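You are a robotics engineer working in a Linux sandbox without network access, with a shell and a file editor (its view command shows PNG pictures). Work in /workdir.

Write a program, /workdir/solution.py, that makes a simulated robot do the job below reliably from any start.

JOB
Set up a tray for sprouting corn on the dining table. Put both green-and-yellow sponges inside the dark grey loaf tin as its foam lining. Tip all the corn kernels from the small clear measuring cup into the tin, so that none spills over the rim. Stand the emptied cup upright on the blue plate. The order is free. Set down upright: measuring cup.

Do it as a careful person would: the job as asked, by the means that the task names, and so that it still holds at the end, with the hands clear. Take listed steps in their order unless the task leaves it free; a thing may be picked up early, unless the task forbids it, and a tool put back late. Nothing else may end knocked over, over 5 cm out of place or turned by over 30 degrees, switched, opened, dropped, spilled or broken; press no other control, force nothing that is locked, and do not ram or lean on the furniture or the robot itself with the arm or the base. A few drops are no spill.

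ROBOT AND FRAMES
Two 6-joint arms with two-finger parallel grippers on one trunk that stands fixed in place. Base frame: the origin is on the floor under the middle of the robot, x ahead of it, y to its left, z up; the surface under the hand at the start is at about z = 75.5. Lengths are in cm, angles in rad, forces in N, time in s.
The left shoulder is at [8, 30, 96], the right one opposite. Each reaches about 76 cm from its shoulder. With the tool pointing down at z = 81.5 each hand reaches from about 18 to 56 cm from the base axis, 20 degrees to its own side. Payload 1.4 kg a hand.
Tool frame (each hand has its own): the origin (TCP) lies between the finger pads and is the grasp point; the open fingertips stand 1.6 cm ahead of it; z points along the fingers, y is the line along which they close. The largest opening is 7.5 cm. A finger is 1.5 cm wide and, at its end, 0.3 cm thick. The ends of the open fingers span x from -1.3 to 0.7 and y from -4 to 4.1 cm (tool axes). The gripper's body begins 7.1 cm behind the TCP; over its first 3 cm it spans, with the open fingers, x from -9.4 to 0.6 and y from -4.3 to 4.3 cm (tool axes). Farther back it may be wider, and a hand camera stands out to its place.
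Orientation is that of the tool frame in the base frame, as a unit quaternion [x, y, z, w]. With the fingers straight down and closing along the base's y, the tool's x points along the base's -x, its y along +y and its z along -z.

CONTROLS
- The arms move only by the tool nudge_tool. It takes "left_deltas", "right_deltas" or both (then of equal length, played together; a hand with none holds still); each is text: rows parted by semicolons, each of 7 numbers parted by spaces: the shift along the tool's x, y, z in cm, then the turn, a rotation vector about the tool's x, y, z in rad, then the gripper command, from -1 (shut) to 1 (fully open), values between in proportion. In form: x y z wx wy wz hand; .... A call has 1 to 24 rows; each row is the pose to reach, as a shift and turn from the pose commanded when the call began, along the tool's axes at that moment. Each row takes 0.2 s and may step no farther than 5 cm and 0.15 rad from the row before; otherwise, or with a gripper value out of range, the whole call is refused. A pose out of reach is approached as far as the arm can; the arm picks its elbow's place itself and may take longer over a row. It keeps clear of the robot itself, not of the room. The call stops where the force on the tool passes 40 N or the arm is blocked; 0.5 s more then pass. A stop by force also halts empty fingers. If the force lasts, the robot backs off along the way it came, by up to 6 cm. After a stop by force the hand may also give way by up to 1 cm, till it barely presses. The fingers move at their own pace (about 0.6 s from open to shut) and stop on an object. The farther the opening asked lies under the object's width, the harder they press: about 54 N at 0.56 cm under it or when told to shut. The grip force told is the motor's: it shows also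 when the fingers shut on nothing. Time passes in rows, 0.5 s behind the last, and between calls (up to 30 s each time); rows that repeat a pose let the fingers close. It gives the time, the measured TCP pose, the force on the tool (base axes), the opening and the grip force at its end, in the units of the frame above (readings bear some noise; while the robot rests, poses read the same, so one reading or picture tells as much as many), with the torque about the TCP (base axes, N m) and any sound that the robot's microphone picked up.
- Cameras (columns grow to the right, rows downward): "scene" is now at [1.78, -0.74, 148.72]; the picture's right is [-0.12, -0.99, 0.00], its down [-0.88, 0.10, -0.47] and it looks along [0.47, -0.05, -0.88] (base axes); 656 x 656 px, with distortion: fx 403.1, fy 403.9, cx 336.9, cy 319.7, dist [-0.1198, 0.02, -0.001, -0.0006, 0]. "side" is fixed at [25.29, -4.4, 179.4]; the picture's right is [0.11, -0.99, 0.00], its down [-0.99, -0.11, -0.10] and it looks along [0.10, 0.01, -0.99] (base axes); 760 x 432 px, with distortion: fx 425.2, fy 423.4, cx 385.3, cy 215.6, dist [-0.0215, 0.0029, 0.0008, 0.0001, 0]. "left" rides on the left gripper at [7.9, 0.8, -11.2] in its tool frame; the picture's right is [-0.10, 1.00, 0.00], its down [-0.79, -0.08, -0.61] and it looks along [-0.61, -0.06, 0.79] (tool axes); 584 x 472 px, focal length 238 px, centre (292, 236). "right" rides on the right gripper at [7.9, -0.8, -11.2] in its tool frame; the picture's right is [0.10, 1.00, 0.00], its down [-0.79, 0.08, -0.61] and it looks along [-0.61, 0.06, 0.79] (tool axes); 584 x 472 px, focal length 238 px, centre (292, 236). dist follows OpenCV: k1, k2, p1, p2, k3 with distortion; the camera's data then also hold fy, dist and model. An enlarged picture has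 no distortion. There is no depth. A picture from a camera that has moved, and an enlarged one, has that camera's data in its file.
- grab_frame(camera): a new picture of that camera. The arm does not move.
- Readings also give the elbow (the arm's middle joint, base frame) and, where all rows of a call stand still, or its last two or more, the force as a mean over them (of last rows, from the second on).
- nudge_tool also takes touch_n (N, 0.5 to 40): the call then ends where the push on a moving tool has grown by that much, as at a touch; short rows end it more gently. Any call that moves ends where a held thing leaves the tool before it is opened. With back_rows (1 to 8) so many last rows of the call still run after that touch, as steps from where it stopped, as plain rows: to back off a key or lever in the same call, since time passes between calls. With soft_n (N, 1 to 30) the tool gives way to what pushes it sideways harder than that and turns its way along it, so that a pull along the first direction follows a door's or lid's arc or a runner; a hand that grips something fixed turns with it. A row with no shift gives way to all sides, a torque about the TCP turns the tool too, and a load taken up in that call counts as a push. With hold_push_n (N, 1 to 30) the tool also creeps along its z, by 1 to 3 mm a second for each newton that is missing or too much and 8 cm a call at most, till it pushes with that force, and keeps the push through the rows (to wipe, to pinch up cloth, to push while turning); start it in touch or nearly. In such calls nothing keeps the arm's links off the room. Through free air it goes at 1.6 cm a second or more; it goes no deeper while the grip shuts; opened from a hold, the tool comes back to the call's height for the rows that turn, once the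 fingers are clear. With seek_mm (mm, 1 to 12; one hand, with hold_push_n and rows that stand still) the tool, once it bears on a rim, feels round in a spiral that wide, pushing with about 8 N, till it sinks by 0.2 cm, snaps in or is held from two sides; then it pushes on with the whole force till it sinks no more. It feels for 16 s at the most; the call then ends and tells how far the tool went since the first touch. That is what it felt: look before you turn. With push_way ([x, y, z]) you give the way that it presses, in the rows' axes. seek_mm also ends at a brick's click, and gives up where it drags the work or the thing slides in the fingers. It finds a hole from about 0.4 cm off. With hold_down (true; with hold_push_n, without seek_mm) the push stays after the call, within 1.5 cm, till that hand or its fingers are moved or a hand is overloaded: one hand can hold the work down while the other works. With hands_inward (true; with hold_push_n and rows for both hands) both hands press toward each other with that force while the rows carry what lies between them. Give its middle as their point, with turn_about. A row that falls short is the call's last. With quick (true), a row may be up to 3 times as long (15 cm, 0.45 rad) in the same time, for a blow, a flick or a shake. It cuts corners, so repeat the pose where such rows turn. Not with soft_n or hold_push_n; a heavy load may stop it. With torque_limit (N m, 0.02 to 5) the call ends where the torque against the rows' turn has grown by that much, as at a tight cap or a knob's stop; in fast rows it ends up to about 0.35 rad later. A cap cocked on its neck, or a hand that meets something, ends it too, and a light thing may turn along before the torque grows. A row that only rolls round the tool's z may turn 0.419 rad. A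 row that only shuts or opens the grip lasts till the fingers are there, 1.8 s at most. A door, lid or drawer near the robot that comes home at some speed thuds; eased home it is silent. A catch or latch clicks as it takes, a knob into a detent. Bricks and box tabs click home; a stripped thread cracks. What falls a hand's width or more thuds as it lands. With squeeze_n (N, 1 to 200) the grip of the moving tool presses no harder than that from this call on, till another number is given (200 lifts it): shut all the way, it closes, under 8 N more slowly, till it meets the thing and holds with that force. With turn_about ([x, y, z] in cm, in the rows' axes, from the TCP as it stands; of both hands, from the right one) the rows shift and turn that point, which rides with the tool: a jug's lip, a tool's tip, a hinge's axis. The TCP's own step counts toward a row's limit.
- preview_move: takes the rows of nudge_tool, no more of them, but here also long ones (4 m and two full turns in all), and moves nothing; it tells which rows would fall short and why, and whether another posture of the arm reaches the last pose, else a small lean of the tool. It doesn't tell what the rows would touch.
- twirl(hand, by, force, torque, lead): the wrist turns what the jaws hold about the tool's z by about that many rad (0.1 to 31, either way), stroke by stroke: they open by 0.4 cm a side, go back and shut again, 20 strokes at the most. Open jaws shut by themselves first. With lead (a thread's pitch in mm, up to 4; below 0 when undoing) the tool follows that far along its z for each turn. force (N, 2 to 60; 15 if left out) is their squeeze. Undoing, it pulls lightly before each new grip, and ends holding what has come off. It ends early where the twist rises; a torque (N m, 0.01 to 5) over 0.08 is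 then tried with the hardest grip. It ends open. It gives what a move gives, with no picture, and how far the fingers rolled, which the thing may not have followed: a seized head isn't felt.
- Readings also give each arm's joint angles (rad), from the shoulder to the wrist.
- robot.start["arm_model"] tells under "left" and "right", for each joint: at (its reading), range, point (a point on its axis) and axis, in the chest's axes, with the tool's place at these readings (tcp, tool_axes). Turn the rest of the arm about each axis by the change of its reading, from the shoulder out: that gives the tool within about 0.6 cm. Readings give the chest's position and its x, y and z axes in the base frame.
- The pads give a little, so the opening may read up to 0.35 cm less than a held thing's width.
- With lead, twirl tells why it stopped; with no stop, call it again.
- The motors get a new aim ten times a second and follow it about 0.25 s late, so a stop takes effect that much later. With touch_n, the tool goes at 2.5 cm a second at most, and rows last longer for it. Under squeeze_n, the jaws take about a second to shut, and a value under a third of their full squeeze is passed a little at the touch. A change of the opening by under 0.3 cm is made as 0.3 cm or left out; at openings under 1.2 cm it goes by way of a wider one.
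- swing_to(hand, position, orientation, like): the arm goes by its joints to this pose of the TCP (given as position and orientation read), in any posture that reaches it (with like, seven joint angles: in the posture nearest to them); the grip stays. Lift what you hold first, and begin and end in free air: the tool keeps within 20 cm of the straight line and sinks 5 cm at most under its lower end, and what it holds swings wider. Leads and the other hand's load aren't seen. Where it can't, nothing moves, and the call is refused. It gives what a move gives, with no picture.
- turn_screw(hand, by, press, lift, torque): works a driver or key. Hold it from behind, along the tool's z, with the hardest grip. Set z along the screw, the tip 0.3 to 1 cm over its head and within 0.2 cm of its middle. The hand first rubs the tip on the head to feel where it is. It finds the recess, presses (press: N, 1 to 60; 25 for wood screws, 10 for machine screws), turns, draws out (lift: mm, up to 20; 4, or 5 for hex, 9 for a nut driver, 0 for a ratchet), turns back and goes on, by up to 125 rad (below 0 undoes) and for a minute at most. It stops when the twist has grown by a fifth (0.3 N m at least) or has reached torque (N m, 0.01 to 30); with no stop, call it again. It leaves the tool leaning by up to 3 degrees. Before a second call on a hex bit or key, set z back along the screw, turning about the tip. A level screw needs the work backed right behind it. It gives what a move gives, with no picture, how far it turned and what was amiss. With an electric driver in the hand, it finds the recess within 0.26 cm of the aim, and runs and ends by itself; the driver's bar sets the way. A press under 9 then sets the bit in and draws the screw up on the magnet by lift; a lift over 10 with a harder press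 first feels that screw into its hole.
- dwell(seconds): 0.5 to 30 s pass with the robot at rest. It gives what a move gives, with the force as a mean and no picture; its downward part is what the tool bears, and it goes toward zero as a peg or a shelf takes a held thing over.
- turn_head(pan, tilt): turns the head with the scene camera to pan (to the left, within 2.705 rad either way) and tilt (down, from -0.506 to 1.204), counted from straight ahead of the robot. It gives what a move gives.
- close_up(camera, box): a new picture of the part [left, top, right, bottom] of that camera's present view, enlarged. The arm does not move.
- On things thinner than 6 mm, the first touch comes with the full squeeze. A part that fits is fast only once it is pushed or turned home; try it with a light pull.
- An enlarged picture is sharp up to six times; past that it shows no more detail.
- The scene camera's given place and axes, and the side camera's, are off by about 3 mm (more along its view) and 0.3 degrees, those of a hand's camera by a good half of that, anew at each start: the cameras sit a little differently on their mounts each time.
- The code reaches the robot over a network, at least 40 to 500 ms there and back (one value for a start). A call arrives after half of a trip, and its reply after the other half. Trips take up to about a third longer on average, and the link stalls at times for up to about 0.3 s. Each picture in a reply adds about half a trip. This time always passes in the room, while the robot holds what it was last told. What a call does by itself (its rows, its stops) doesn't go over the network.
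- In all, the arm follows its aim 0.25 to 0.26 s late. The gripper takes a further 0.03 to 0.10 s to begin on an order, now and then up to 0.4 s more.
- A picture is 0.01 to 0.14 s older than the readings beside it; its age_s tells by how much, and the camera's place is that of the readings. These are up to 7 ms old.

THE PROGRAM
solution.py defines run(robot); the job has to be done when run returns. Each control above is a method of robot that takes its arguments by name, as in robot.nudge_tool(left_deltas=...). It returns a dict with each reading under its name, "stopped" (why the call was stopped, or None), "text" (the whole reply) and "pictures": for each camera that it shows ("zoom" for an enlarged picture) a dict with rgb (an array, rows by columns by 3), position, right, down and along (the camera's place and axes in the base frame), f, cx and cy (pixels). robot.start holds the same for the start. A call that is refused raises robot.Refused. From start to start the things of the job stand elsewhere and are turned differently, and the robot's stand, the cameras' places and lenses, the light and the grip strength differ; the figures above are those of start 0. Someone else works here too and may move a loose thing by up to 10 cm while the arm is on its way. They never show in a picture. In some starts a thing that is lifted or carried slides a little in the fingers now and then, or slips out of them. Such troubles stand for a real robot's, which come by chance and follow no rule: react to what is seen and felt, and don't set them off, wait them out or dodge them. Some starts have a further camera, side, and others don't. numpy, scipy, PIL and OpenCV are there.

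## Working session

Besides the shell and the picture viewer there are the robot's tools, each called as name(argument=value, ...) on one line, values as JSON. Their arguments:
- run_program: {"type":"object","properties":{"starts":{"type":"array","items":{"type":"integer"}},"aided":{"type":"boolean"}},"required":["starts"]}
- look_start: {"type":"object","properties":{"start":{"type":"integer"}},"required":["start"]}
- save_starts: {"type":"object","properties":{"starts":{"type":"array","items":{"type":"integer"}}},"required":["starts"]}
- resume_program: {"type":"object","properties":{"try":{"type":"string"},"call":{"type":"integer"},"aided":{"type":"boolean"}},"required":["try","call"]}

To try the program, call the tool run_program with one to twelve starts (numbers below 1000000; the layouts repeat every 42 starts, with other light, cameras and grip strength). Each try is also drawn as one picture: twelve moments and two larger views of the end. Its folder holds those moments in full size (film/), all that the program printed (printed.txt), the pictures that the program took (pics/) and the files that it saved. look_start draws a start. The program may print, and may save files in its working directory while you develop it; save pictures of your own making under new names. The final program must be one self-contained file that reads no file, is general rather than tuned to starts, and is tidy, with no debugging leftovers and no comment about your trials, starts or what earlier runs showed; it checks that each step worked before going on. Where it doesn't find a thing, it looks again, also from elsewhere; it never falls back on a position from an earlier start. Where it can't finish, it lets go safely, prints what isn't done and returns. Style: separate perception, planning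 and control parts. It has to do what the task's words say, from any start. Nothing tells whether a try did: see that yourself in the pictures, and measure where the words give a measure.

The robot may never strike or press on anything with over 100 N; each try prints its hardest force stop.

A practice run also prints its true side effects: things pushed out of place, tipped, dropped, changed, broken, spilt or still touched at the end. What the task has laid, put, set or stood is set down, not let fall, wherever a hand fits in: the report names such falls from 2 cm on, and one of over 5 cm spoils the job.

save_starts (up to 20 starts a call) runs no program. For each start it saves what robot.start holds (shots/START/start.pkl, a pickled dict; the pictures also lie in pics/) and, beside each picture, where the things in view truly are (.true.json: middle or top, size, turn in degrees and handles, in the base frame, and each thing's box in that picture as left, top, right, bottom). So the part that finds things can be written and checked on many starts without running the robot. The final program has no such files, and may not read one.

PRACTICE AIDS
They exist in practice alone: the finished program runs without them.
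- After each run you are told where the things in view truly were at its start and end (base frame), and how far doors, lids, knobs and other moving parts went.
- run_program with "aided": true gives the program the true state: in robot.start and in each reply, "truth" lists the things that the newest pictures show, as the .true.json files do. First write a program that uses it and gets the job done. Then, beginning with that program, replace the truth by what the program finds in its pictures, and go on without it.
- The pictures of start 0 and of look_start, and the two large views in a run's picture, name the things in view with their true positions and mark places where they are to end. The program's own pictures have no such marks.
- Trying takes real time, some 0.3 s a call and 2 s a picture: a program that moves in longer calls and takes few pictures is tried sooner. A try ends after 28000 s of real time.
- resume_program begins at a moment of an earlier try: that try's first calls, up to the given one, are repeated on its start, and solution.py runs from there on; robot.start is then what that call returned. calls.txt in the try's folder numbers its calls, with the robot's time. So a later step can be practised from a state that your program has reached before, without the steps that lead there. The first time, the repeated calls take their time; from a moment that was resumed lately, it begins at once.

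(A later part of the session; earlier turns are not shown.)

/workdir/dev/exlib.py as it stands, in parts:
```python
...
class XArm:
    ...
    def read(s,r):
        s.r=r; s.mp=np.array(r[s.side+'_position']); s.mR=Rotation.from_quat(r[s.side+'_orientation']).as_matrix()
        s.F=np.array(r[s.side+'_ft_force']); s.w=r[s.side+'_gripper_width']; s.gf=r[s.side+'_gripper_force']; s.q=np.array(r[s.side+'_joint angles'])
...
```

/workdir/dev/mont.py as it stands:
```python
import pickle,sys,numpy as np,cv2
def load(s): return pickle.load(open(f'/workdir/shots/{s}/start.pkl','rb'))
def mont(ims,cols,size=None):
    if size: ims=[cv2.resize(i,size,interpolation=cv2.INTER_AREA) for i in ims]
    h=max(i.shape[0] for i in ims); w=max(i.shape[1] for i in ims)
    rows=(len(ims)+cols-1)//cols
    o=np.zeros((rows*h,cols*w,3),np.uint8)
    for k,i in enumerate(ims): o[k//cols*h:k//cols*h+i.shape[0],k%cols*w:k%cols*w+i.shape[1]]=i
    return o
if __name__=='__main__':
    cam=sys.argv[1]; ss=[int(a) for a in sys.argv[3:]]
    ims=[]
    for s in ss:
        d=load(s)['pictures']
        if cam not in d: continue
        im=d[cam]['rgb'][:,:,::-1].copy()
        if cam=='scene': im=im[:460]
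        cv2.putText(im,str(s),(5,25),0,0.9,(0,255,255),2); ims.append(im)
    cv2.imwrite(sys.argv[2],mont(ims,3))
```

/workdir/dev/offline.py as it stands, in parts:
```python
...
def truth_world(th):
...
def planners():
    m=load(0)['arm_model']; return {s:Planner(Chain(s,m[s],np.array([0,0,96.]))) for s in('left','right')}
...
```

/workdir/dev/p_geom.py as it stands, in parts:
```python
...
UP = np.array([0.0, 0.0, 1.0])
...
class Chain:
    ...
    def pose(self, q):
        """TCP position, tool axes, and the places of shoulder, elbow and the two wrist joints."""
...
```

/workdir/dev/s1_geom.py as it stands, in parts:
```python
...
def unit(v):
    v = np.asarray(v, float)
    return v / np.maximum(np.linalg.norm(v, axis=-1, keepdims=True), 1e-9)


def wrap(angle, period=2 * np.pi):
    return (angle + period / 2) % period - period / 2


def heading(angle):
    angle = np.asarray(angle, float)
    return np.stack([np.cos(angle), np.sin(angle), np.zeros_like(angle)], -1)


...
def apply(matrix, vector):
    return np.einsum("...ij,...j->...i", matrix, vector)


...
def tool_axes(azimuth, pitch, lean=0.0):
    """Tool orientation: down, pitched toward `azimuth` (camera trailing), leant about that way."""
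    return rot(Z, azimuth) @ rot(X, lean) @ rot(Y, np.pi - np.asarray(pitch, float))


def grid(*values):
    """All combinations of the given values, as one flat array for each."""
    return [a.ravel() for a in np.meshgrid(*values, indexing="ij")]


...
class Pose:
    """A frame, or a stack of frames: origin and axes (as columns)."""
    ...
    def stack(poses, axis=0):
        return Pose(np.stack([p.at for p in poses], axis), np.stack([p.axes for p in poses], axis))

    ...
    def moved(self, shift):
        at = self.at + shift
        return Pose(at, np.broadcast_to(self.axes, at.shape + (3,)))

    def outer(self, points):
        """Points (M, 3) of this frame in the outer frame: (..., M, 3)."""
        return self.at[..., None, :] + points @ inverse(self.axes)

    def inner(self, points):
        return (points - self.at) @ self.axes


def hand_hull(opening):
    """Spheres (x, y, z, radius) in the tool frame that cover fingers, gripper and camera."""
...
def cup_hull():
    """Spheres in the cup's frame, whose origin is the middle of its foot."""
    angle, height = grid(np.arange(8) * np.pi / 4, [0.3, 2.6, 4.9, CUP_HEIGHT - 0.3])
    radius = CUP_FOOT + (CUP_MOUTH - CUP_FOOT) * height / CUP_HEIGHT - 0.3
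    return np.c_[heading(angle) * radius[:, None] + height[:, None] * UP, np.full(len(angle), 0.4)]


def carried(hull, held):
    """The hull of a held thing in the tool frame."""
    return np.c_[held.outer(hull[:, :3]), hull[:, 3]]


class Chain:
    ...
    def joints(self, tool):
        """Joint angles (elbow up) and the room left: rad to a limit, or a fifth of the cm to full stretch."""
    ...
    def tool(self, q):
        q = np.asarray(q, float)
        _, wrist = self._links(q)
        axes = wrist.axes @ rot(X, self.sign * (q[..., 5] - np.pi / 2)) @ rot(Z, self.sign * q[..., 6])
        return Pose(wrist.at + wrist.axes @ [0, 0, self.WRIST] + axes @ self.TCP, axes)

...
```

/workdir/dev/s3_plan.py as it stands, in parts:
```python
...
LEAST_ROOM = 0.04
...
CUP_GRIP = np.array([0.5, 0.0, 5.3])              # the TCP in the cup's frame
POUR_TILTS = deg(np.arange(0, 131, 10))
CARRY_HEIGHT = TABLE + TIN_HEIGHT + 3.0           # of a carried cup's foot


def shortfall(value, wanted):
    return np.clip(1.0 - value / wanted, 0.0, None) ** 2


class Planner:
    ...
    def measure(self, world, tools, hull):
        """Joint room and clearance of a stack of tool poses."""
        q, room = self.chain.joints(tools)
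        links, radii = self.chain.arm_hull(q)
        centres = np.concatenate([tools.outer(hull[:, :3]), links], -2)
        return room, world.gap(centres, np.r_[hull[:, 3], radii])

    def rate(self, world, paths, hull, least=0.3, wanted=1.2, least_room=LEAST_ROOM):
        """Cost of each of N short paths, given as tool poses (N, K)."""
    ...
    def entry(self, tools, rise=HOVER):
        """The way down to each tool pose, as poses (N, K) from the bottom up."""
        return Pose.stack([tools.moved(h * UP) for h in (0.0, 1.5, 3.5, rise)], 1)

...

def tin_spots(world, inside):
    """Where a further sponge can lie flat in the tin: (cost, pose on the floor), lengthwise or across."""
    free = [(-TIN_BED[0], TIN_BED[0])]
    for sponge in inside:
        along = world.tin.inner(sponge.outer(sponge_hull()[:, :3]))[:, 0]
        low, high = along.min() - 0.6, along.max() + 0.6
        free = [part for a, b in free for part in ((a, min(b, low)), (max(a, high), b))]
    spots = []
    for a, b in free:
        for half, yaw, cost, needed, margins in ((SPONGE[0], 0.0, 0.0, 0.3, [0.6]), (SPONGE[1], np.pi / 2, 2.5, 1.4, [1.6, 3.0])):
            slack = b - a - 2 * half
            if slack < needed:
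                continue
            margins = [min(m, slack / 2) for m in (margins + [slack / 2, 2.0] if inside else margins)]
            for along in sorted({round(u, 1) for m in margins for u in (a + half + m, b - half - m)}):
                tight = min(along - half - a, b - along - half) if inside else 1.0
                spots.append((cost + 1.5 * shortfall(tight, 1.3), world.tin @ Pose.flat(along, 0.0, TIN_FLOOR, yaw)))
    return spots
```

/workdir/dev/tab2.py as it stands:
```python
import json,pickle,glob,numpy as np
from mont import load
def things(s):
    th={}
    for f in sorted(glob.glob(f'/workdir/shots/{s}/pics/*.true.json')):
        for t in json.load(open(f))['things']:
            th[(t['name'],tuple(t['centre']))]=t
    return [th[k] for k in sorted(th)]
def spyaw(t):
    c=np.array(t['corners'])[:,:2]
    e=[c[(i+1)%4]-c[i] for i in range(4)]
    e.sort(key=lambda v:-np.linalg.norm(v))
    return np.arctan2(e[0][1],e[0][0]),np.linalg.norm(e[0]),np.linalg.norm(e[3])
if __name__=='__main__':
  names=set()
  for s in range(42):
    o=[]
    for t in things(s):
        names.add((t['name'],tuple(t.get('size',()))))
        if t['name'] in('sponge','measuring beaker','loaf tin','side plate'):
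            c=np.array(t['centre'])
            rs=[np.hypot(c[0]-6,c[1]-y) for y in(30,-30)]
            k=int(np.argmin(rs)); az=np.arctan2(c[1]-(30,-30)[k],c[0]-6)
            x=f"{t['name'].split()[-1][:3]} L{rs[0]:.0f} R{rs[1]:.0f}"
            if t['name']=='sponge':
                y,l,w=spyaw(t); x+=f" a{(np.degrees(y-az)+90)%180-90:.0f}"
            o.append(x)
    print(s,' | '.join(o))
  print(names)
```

View /tmp/a.png

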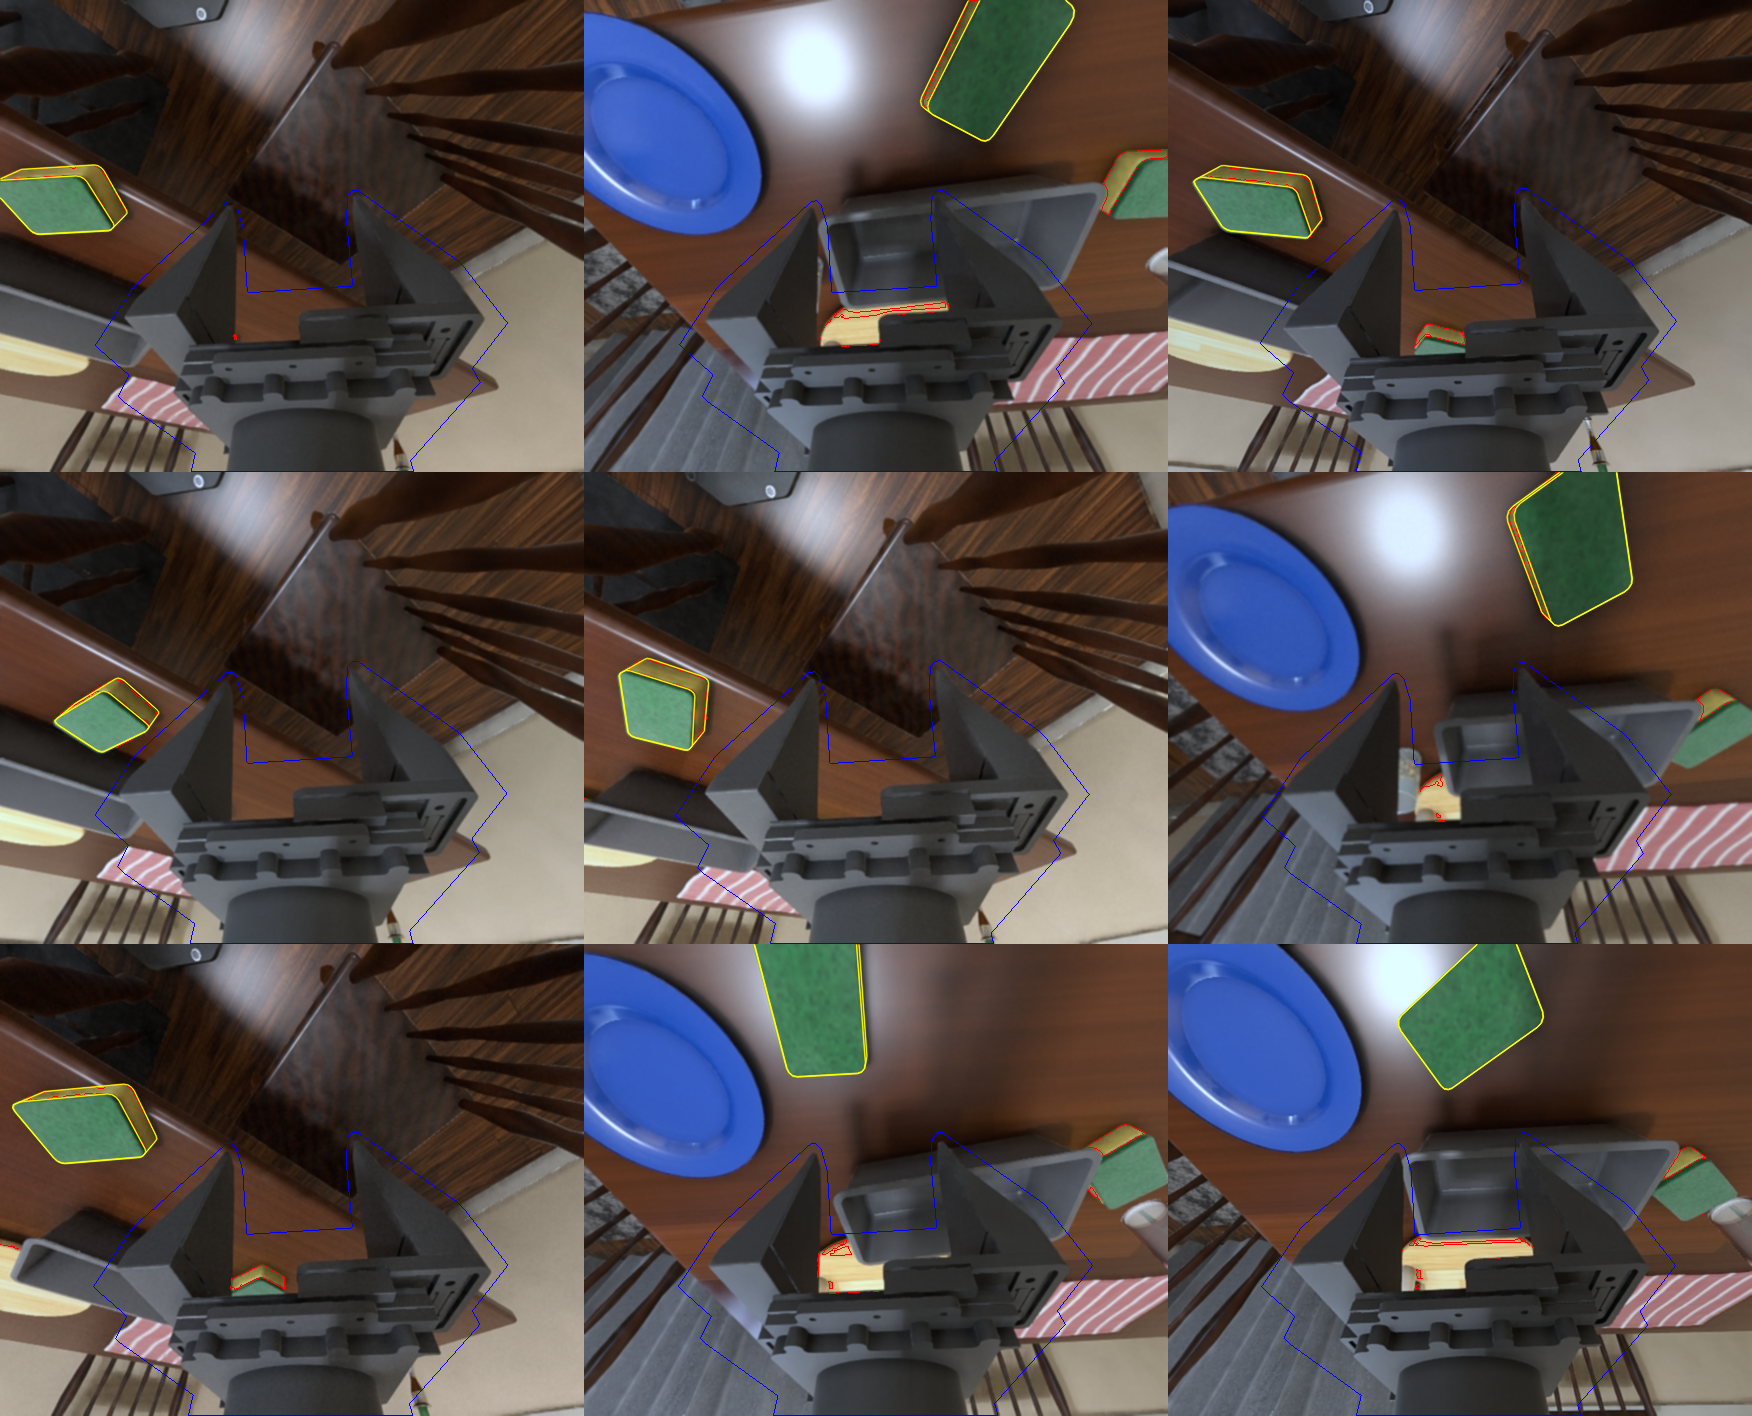

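```bash
cd /workdir/dev; python3 - <<'E'
s=open('s3_plan.py').read()
add='''
    # ---- cup ----

    @staticmethod
    def cup_grip(pitch):
        """The tool in the frame of the held cup."""
        return Pose(CUP_GRIP, tool_axes(0.0, pitch))

    def cup_stands(self, world, place, grip):
        """The hand at a standing cup from all sides: costs, and the cup's poses turned with the hand."""
        azimuth = np.arange(48) * np.pi / 24
        cups = Pose.flat(*(np.full(len(azimuth), value) for value in place), azimuth)
        paths = self.entry(cups @ grip, CARRY_HEIGHT - place[2])
        return self.rate(replace(world, cup=None), paths, hand_hull(OPENING), least=0.5, wanted=2.0), cups

    def carry(self, world, start, end, grip):
        """Poses of the upright cup from one place to another, round the shoulder, or None."""
        ends = np.stack([start.at, end.at]) - self.chain.root
        radius, bearing = np.hypot(ends[:, 0], ends[:, 1]), np.arctan2(ends[:, 1], ends[:, 0])
        hull = np.concatenate([hand_hull(2 * CUP_MOUTH), carried(cup_hull(), grip.inv())])
        share = np.linspace(0, 1, 16)
        short = wrap(end.yaw - start.yaw)
        for turn, rise in itertools.product((short, short - 2 * np.pi * np.sign(short)), (0.0, 3.0, 7.0)):
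            at = heading(np.interp(share, [0, 1], bearing)) * np.interp(share, [0, 1], radius)[:, None]
            at[:, 2] = np.interp(share, [0, 1], ends[:, 2]) + rise * np.minimum(1, 5 * np.minimum(share, 1 - share))
            cups = Pose(at + self.chain.root, rot(Z, start.yaw + share * turn))
            room, gap = self.measure(replace(world, cup=None), cups @ grip, hull)
            if room.min() > LEAST_ROOM / 2 and gap.min() > min(1.5, gap[0] - 0.2, gap[-1] - 0.2):
                return cups
        return None

    def pours(self, world, grip):
        """Ways to tip the cup over the tin with its lip low, best first: cost and the cup's poses."""
        world = replace(world, cup=None)
        way, drift, side, along, back = grid(np.arange(24) * np.pi / 12, deg([0, -35, 35, -70, 70]),
                                             deg([0, -30, 30, -60, 60, -90, 90]), np.arange(-7.5, 8, 2.5), [0.0, 6.0])
        ways = way[:, None] + drift[:, None] * (POUR_TILTS - deg(90)) / POUR_TILTS[-1]
        axes = rot(Z, ways) @ rot(Y, POUR_TILTS) @ rot(Z, -side)[:, None]
        stream = heading(way - world.tin.yaw)
        lips = world.tin.outer(np.stack([along, -1.5 * stream[:, 1], 0 * along], -1))
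        inward = unit((self.chain.root - lips) * [1, 1, 0]) * back[:, None]
        lips = lips[:, None] + inward[:, None] * np.clip(1 - POUR_TILTS / deg(40), 0, 1)[:, None]
        lip = CUP_MOUTH * heading(side) + CUP_HEIGHT * UP
        flat = Pose(lips - apply(axes, lip[:, None]), axes)
        lowest = np.interp(POUR_TILTS, deg([0, 30, 80, 110, 130]),
                           [CARRY_HEIGHT - TABLE + CUP_HEIGHT, 14.5, TIN_HEIGHT, TIN_HEIGHT, TIN_HEIGHT + 1.0])
        room = self.chain.joints(flat.moved((lowest + 1.0)[:, None] * UP) @ grip)[1].min(1)
        ahead = TIN_MOUTH[0] - np.abs(along + 4.0 * stream[:, 0])
        prior = (3.0 * shortfall(room, 0.3) + 1.5 * stream[:, 1] ** 2 + 4.0 * shortfall(ahead, 9.0)
                 + 4.0 * shortfall(TIN_MOUTH[0] - np.abs(along), 7.0) + 0.5 * drift ** 2 + 0.5 * side ** 2 + 0.1 * back)
        order = [k for k in np.argsort(prior) if room[k] > LEAST_ROOM][:260]
        hull = np.concatenate([hand_hull(2 * CUP_MOUTH), carried(cup_hull(), grip.inv())])
        cups = flat[order].moved(lowest[:, None] * UP)
        rise, tight = np.zeros(cups.at.shape[:2]), np.ones(cups.at.shape[:2], bool)
        for _ in range(9):
            tight[tight] = self.measure(world, cups[tight].moved(rise[tight][:, None] * UP) @ grip, hull)[1] < 1.5
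            rise += 0.8 * tight
        steps = np.abs(np.subtract.outer(*2 * [np.arange(len(POUR_TILTS))]))
        rise = (rise[:, None, :] - 1.0 * steps).max(-1)
        cups = cups.moved(rise[..., None] * UP)
        flowing = (POUR_TILTS > deg(55)) & (POUR_TILTS < deg(115))
        cost = prior[order] + 1.0 * rise[:, flowing].mean(1)
        cost[tight.any(1) | (self.chain.joints(cups @ grip)[1].min(1) < LEAST_ROOM)] = np.inf
        return [(cost[k], cups[k]) for k in np.argsort(cost) if np.isfinite(cost[k])]

    def best_stand(self, world, stands, other, grip):
        """Of the cup's stands, the best one that a carry links with the upright pose `other`: cost, pose."""
        costs, cups = stands
        costs = costs + 0.3 * np.abs(wrap(cups.yaw - other.yaw))
        for k in np.argsort(costs)[:min(10, np.isfinite(costs).sum())]:
            if self.carry(world, cups[k].moved((CARRY_HEIGHT - cups.at[k, 2]) * UP), other, grip) is not None:
                return costs[k], cups[k]
        return np.inf, None

    def best_cup_plan(self, world):
        """How to take the cup so that it can be poured and stood on the plate: cost, grip, cup pose."""
        best = (np.inf, None, None)
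        for pitch, prior in zip(deg([-38, -30, -20, 50]), (0.0, 0.2, 0.6, 3.0)):
            if prior >= best[0]:
                break
            grip = self.cup_grip(pitch)
            takes = self.cup_stands(world, world.cup.at, grip)
            leaves = self.cup_stands(world, world.plate.at + PLATE_FLOOR * UP, grip)
            if np.isinf(takes[0].min() + leaves[0].min()):
                continue
            seen = set()
            for cost, cups in self.pours(world, grip):
                key = round(float(cups.yaw[0]) / 0.5)
                if prior + cost + takes[0].min() + leaves[0].min() >= best[0]:
                    break
                if key not in seen:
                    seen.add(key)
                    taking, cup = self.best_stand(world, takes, cups[0], grip)
                    total = prior + cost + taking + self.best_stand(world, leaves, cups[0], grip)[0]
                    best = min(best, (total, grip, cup), key=lambda plan: plan[0])
        return best

    # ---- free moves ----

    def route(self, world, start, goal, hull):
        """Joint angles on a clear way from one posture to another: as low as is safe, else by the rest posture."""
        def lifted(q, share):
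            return q + share * (REST - q) * [0, 1, 0, 1, 1, 0, 0]

        high = np.abs((np.stack([start, goal]) - REST)[:, [1, 3, 4]]).max() > 0 and min(
            np.abs((q - REST)[[1, 3, 4]]).max() for q in (start, goal)) < 0.15
        best, widest = None, -np.inf
        for share in (0.8,) if high else (0.0, 0.15, 0.3, 0.5, 0.8):
            corners = [start, lifted(start, share), lifted(goal, share), goal]
            path = np.concatenate([np.linspace(a, b, 12)[1:] for a, b in zip(corners, corners[1:])])
            tools = self.chain.tool(np.r_[[start], path])
            gap = self.measure(world, tools, hull)[1]
            margin = gap.min() - min(3.0, gap[0] - 0.2, gap[-1] - 0.2)
            if margin > widest:
                best, widest = path, margin
            if margin >= 0:
                break
        return best


def tin_spots('''
s=s.replace('\n\ndef tin_spots(',add,1)
s=s.replace('''        high = np.abs((np.stack([start, goal]) - REST)[:, [1, 3, 4]]).max() > 0 and min(
            np.abs((q - REST)[[1, 3, 4]]).max() for q in (start, goal)) < 0.15
''','''        high = min(np.abs((q - REST)[[1, 3, 4]]).max() for q in (start, goal)) < 0.15
''')
s=s.replace("CARRY_HEIGHT = TABLE + TIN_HEIGHT + 3.0           # of a carried cup's foot\n","CARRY_HEIGHT = TABLE + TIN_HEIGHT + 2.5           # of a carried cup's foot\nREST = np.array([0.0, -0.5, 0.0, 1.3, 0.9, np.pi / 2, 0.0])   # folded upright, out of the head camera's way\n")
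open('s3_plan.py','w').write(s)
E
cat > t13.py <<'E'
from offline import *
PL=planners()
for s in range(42):
    w=truth_world(things(s)); t0=time.time(); o=[]
    w.sponges=tuple(w.tin@Pose.flat(u,0,2.3) for u in(-5,5))
    for side,pl in PL.items():
        c,grip,cup=pl.best_cup_plan(w)
        if grip is None: continue
        cost,cups=pl.pours(w,grip)[0]
        lipz=cups.outer(cup_hull()[-8:,:3])[:,:,2].min(1)-0.3
        o.append(f"{side} {c:.1f} pitch{np.degrees(np.arctan2(grip.axes[0,2],-grip.axes[2,2])):.0f} az{np.degrees(cup.yaw):.0f} pour{cost:.1f} az0 {np.degrees(cups.yaw[0]):.0f} way{np.degrees(np.arctan2(cups.axes[9,1,2],cups.axes[9,0,2])):.0f} u{w.tin.inner(cups[9].outer(np.array([[0,0,7.5]]))[0])[0]:.0f} lip{lipz[6::2]}")
    print(s,'%.1fs'%(time.time()-t0),' | '.join(o))
E
python3 t13.py
```

```text
0 0.4s 
1 0.5s 
2 0.5s 
3 0.5s 
4 0.4s 
5 0.4s 
6 0.4s 
7 0.4s 
8 0.5s 
9 0.4s 
10 0.5s 
11 0.4s 
12 0.4s 
13 0.5s 
14 0.4s 
15 0.6s 
16 0.5s 
17 0.5s 
18 0.4s 
19 0.5s 
20 0.6s 
21 0.4s 
22 0.4s 
23 0.4s 
24 0.4s 
25 0.4s 
26 0.5s 
27 0.4s 
28 0.5s 
29 0.5s 
30 0.4s 
31 0.5s 
32 0.4s 
33 0.4s 
34 0.4s 
35 0.5s 
36 0.4s 
37 0.5s 
38 0.6s 
39 0.4s 
40 0.4s 
41 0.5s 
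```

```bash
cd /workdir/dev; ls -la; cat s0_head.py s1_geom.py
```

```text
total 140
drwxr-xr-x 2 agent agent  4096 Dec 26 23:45 .
drwxr-xr-x 7 agent agent  4096 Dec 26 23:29 ..
-rw-r--r-- 1 agent agent  2604 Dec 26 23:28 ex1.py
-rw-r--r-- 1 agent agent  1133 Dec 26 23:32 ex2.py
-rw-r--r-- 1 agent agent  3244 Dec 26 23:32 exlib.py
-rw-r--r-- 1 agent agent   844 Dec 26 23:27 kin.py
-rw-r--r-- 1 agent agent   838 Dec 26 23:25 mont.py
-rw-r--r-- 1 agent agent  2246 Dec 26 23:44 offline.py
-rw-r--r-- 1 agent agent  3098 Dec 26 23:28 p_geom.py
-rw-r--r-- 1 agent agent   550 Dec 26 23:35 pm.py
-rw-r--r-- 1 agent agent   527 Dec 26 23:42 s0_head.py
-rw-r--r-- 1 agent agent 11109 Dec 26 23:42 s1_geom.py
-rw-r--r-- 1 agent agent  8776 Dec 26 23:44 s2_see.py
-rw-r--r-- 1 agent agent 18957 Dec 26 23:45 s3_plan.py
-rw-r--r-- 1 agent agent   600 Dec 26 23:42 t10.py
-rw-r--r-- 1 agent agent  1200 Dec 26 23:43 t11.py
-rw-r--r-- 1 agent agent   767 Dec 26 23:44 t12.py
-rw-r--r-- 1 agent agent   749 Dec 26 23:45 t13.py
-rw-r--r-- 1 agent agent   446 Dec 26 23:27 t3.py
-rw-r--r-- 1 agent agent   449 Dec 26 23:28 t4.py
-rw-r--r-- 1 agent agent  1348 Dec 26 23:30 t5.py
-rw-r--r-- 1 agent agent  1382 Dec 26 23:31 t6.py
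-rw-r--r-- 1 agent agent  1245 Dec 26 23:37 t7.py
-rw-r--r-- 1 agent agent  1489 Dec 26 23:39 t8.py
-rw-r--r-- 1 agent agent  1113 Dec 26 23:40 t9.py
-rw-r--r-- 1 agent agent   593 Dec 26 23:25 tab.py
-rw-r--r-- 1 agent agent  1148 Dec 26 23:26 tab2.py
"""Line the loaf tin with both sponges, tip the corn into it and stand the cup on the plate.

Parts: geometry (things, arm, clearances), perception (pictures to poses),
planning (poses to hand paths), control (hand paths to robot calls) and the job itself.
Lengths are in cm, angles in rad, all in the base frame unless a name says otherwise.
"""
import itertools
from dataclasses import dataclass, field, replace

import cv2
import numpy as np
from scipy import ndimage, optimize
from scipy.spatial.transform import Rotation

# ======================================================================================
# Geometry
# ======================================================================================

TABLE = 75.5
SPONGE = np.array([4.75, 3.25, 1.6])      # half sizes
TIN_RIM = np.array([12.55, 6.55])         # half sizes: outside of the rim, mouth, floor
TIN_MOUTH = np.array([11.8, 5.8])
TIN_BED = np.array([10.7, 4.8])
TIN_HEIGHT, TIN_FLOOR = 7.0, 0.7
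CUP_HEIGHT, CUP_MOUTH, CUP_FOOT = 7.5, 2.6, 2.0
PLATE_RADIUS, PLATE_HEIGHT, PLATE_WELL, PLATE_FLOOR = 9.5, 2.2, 5.0, 0.8
BOARD = (np.array([4.0, 0.0, 87.8]), np.array([11.5, 41.5, 1.7]))   # the robot's shoulder board
OPENING = 7.5
FINGERTIP = np.array([-0.2, 0.0, 1.6])    # in the tool frame, jaws shut

X, Y, Z = 0, 1, 2
UP = np.array([0.0, 0.0, 1.0])
deg = np.radians


def unit(v):
    v = np.asarray(v, float)
    return v / np.maximum(np.linalg.norm(v, axis=-1, keepdims=True), 1e-9)


def wrap(angle, period=2 * np.pi):
    return (angle + period / 2) % period - period / 2


def heading(angle):
    angle = np.asarray(angle, float)
    return np.stack([np.cos(angle), np.sin(angle), np.zeros_like(angle)], -1)


def rot(axis, angle):
    """Rotation matrices about the X, Y or Z axis."""
    angle = np.asarray(angle, float)
    i, j = (axis + 1) % 3, (axis + 2) % 3
    m = np.zeros(angle.shape + (3, 3))
    m[..., axis, axis] = 1.0
    m[..., i, i] = m[..., j, j] = np.cos(angle)
    m[..., j, i] = np.sin(angle)
    m[..., i, j] = -np.sin(angle)
    return m


def apply(matrix, vector):
    return np.einsum("...ij,...j->...i", matrix, vector)


def inverse(matrix):
    return np.swapaxes(matrix, -1, -2)


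def tool_axes(azimuth, pitch, lean=0.0):
    """Tool orientation: down, pitched toward `azimuth` (camera trailing), leant about that way."""
    return rot(Z, azimuth) @ rot(X, lean) @ rot(Y, np.pi - np.asarray(pitch, float))


def grid(*values):
    """All combinations of the given values, as one flat array for each."""
    return [a.ravel() for a in np.meshgrid(*values, indexing="ij")]


def box_distance(local, half):
    d = np.abs(local) - half
    return np.linalg.norm(np.maximum(d, 0), axis=-1) + np.minimum(d.max(-1), 0)


@dataclass
class Pose:
    """A frame, or a stack of frames: origin and axes (as columns)."""
    at: np.ndarray
    axes: np.ndarray = field(default_factory=lambda: np.eye(3))

    @staticmethod
    def flat(x, y, z, yaw=0.0):
        return Pose(np.stack(np.broadcast_arrays(x, y, z), -1).astype(float), rot(Z, yaw))

    @staticmethod
    def stack(poses, axis=0):
        return Pose(np.stack([p.at for p in poses], axis), np.stack([p.axes for p in poses], axis))

    @property
    def yaw(self):
        return np.arctan2(self.axes[..., 1, 0], self.axes[..., 0, 0])

    def __getitem__(self, index):
        return Pose(self.at[index], self.axes[index])

    def __len__(self):
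        return len(self.at)

    def __matmul__(self, other):
        return Pose(self.at + apply(self.axes, other.at), self.axes @ other.axes)

    def inv(self):
        return Pose(-apply(inverse(self.axes), self.at), inverse(self.axes))

    def moved(self, shift):
        at = self.at + shift
        return Pose(at, np.broadcast_to(self.axes, at.shape + (3,)))

    def outer(self, points):
        """Points (M, 3) of this frame in the outer frame: (..., M, 3)."""
        return self.at[..., None, :] + points @ inverse(self.axes)

    def inner(self, points):
        return (points - self.at) @ self.axes


def hand_hull(opening):
    """Spheres (x, y, z, radius) in the tool frame that cover fingers, gripper and camera."""
    outline = ([(0.45, z) for z in (1.45, 0.5, -0.5, -1.5, -2.5, -3.5, -4.6, -5.8)]
               + [(-0.9, 1.45), (-2.4, 0.1), (-3.9, -1.3), (-5.4, -2.5), (-7.3, -3.7), (-9.2, -5.9)]
               + [(x, -4.6) for x in (-1.0, -2.6, -4.2, -5.9, -7.6, -9.2)])
    hull = [(x, side * (opening / 2 + 0.15 + 0.37 * min(1.45 - z, 6.1)), z, 0.15)
            for x, z in outline for side in (-1, 1)]
    hull += [(x, y, -7.0, 1.0) for x in (-0.4, -8.4) for y in (-3.4, -1.7, 0.0, 1.7, 3.4)]
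    hull += [(-4.4, y, -7.0, 1.0) for y in (-3.4, 3.4)]
    hull += [(-4.4, 0.0, z, 3.1) for z in (-9.0, -12.5, -16.5)]
    hull += [(x, 0.0, -11.1, 0.9) for x in (0.0, 1.6, 3.2, 4.8, 6.4)] + [(8.1, 0.0, -11.2, 1.9)]
    hull = np.array(hull)
    hull[:, 3] += 0.03 * np.maximum(np.linalg.norm(hull[:, :3], axis=1) - 5.0, 0.0)
    return hull


def sponge_hull():
    x, y, z = grid([-1, 0, 1], [-1, 1], [-1, 1])
    return np.c_[np.stack([x, y, z], -1) * (SPONGE - 0.6), np.full(len(x), 0.6)]


def cup_hull():
    """Spheres in the cup's frame, whose origin is the middle of its foot."""
    angle, height = grid(np.arange(8) * np.pi / 4, [0.3, 2.6, 4.9, CUP_HEIGHT - 0.3])
    radius = CUP_FOOT + (CUP_MOUTH - CUP_FOOT) * height / CUP_HEIGHT - 0.3
    return np.c_[heading(angle) * radius[:, None] + height[:, None] * UP, np.full(len(angle), 0.4)]


def carried(hull, held):
    """The hull of a held thing in the tool frame."""
    return np.c_[held.outer(hull[:, :3]), hull[:, 3]]


class Chain:
    """Closed-form kinematics of one arm: base yaw, three pitch joints, wrist yaw and roll."""
    OFFSET, UPPER, FORE, WRIST = 2.0, 26.4, (-6.0, 24.5), 7.4
    TCP = np.array([4.4, 0.0, 16.63])

    def __init__(self, side, model, chest):
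        self.sign = -1.0 if side == "left" else 1.0
        self.root = np.array([model["point"][0][0], model["point"][0][1], 0.0]) + chest
        self.limits = np.array(model["range"], float)

    def joints(self, tool):
        """Joint angles (elbow up) and the room left: rad to a limit, or a fifth of the cm to full stretch."""
        w = tool.at - tool.axes @ self.TCP - self.root
        yaw = np.arctan2(w[..., 1], w[..., 0])
        local = rot(Z, -yaw) @ tool.axes
        pitch = np.arctan2(local[..., 0, 2], local[..., 2, 2]) % (2 * np.pi)
        swing = -np.arcsin(np.clip(local[..., 1, 2], -1, 1))
        roll = np.arctan2(local[..., 1, 0], local[..., 1, 1])
        r = np.hypot(w[..., 0], w[..., 1]) - self.OFFSET - self.WRIST * np.sin(pitch)
        z = w[..., 2] - self.WRIST * np.cos(pitch)
        fore, crook = np.hypot(*self.FORE), np.arctan2(*self.FORE)
        span = np.hypot(r, z)
        bend = np.arccos(np.clip((span ** 2 - self.UPPER ** 2 - fore ** 2) / (2 * self.UPPER * fore), -1, 1))
        shoulder = np.arctan2(r, z) - np.arctan2(fore * np.sin(bend), self.UPPER + fore * np.cos(bend))
        elbow = bend - crook
        q = np.stack([self.sign * yaw, shoulder, 0 * yaw, elbow, wrap(pitch - shoulder - elbow),
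                      np.pi / 2 + self.sign * swing, self.sign * roll], -1)
        room = np.delete(np.minimum(q - self.limits[:, 0], self.limits[:, 1] - q), 2, -1).min(-1)
        room = np.minimum(room, 1.3 - np.abs(swing))
        return q, np.minimum(room, (self.UPPER + fore - span) / 5.0)

    def _links(self, q):
        base = rot(Z, self.sign * q[..., 0])
        pitches = np.cumsum(q[..., [1, 3, 4]], -1)
        upper, fore, wrist = (base @ rot(Y, pitches[..., k]) for k in range(3))
        elbow = self.root + base @ [self.OFFSET, 0, 0] + upper @ [0, 0, self.UPPER]
        return elbow, Pose(elbow + fore @ [self.FORE[0], 0, self.FORE[1]], wrist)

    def tool(self, q):
        q = np.asarray(q, float)
        _, wrist = self._links(q)
        axes = wrist.axes @ rot(X, self.sign * (q[..., 5] - np.pi / 2)) @ rot(Z, self.sign * q[..., 6])
        return Pose(wrist.at + wrist.axes @ [0, 0, self.WRIST] + axes @ self.TCP, axes)

    def arm_hull(self, q):
        """Centres and radii of spheres on the forearm, the wrist and its motor."""
        elbow, wrist = self._links(q)
        motor = wrist.outer(np.array([[0, 0, 0], [-3.5, 0, self.WRIST], [-7.0, 0, self.WRIST]]))
        fore = np.stack([wrist.at + share * (elbow - wrist.at) for share in (0.3, 0.6)], -2)
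        return np.concatenate([motor, fore], -2), np.array([4.8, 3.6, 3.8, 4.0, 4.0])


class Field:
    """Values on a regular grid in the base frame, read at the nearest cell."""

    def __init__(self, values, corner, cell=1.0):
        self.values, self.corner, self.cell = values, np.asarray(corner, float), cell

    def __call__(self, points):
        index = np.rint((points[..., :self.values.ndim] - self.corner) / self.cell).astype(int)
        return self.values[tuple(np.moveaxis(np.clip(index, 0, np.array(self.values.shape) - 1), -1, 0))]


@dataclass
class World:
    """What is on the table. Tin, plate and cup have their origin on the table, a sponge in its middle."""
    tin: Pose = None
    plate: Pose = None
    cup: Pose = None
    sponges: tuple = ()
    clutter: Field = None     # distance to everything else that stands on the table
    top: Field = None         # distance inward from the table's edge

    def without(self, sponge):
        return replace(self, sponges=tuple(s for s in self.sponges if s is not sponge))

    def in_tin(self, sponge):
        middle = self.tin.inner(sponge.at)
        return bool((np.abs(middle[:2]) < TIN_MOUTH).all())

    def tin_distance(self, points):
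        local = self.tin.inner(points)
        height = local[..., 2]
        share = np.clip(height / TIN_HEIGHT, 0, 1)[..., None]
        out = box_distance(local[..., :2], TIN_BED + (TIN_MOUTH - TIN_BED) * share - 0.8) - 0.8
        wall = box_distance(np.stack([out - 0.38, height], -1), [0.38, TIN_HEIGHT])
        return np.where(out < 0, np.minimum(wall, height - TIN_FLOOR), wall)

    def plate_distance(self, points):
        radius = np.linalg.norm(points[..., :2] - self.plate.at[:2], axis=-1)
        top = np.interp(radius, [PLATE_WELL, PLATE_WELL + 1.5, PLATE_RADIUS], [PLATE_FLOOR, 1.7, PLATE_HEIGHT])
        return box_distance(np.stack([radius, points[..., 2] - TABLE - top + 9], -1), [PLATE_RADIUS, 9])

    def things_distance(self, points):
        """Signed distance of points to the things on the table."""
        found = [np.full(points.shape[:-1], 50.0)]
        if self.tin is not None:
            found.append(self.tin_distance(points))
        if self.plate is not None:
            found.append(self.plate_distance(points))
        if self.cup is not None:
            local = self.cup.inner(points)
            radial = np.stack([np.hypot(local[..., 0], local[..., 1]), local[..., 2] - CUP_HEIGHT / 2], -1)
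            found.append(box_distance(radial, [CUP_MOUTH + 0.4, CUP_HEIGHT / 2 + 0.4]))
        found += [box_distance(s.inner(points), SPONGE) for s in self.sponges]
        if self.clutter is not None:
            found.append(self.clutter(points))
        return np.minimum.reduce(found)

    def gap(self, centres, radii):
        """Least clearance of each set of spheres (..., M, 3) from table, things and board."""
        gaps = centres[..., 2] - radii - TABLE
        low = gaps < 17.0
        points = centres[low]
        distance = np.minimum(self.things_distance(points), box_distance(points - BOARD[0], BOARD[1]) - 1.0)
        gaps[low] = np.minimum(gaps[low], distance - np.broadcast_to(radii, gaps.shape)[low])
        return gaps.min(-1)
```

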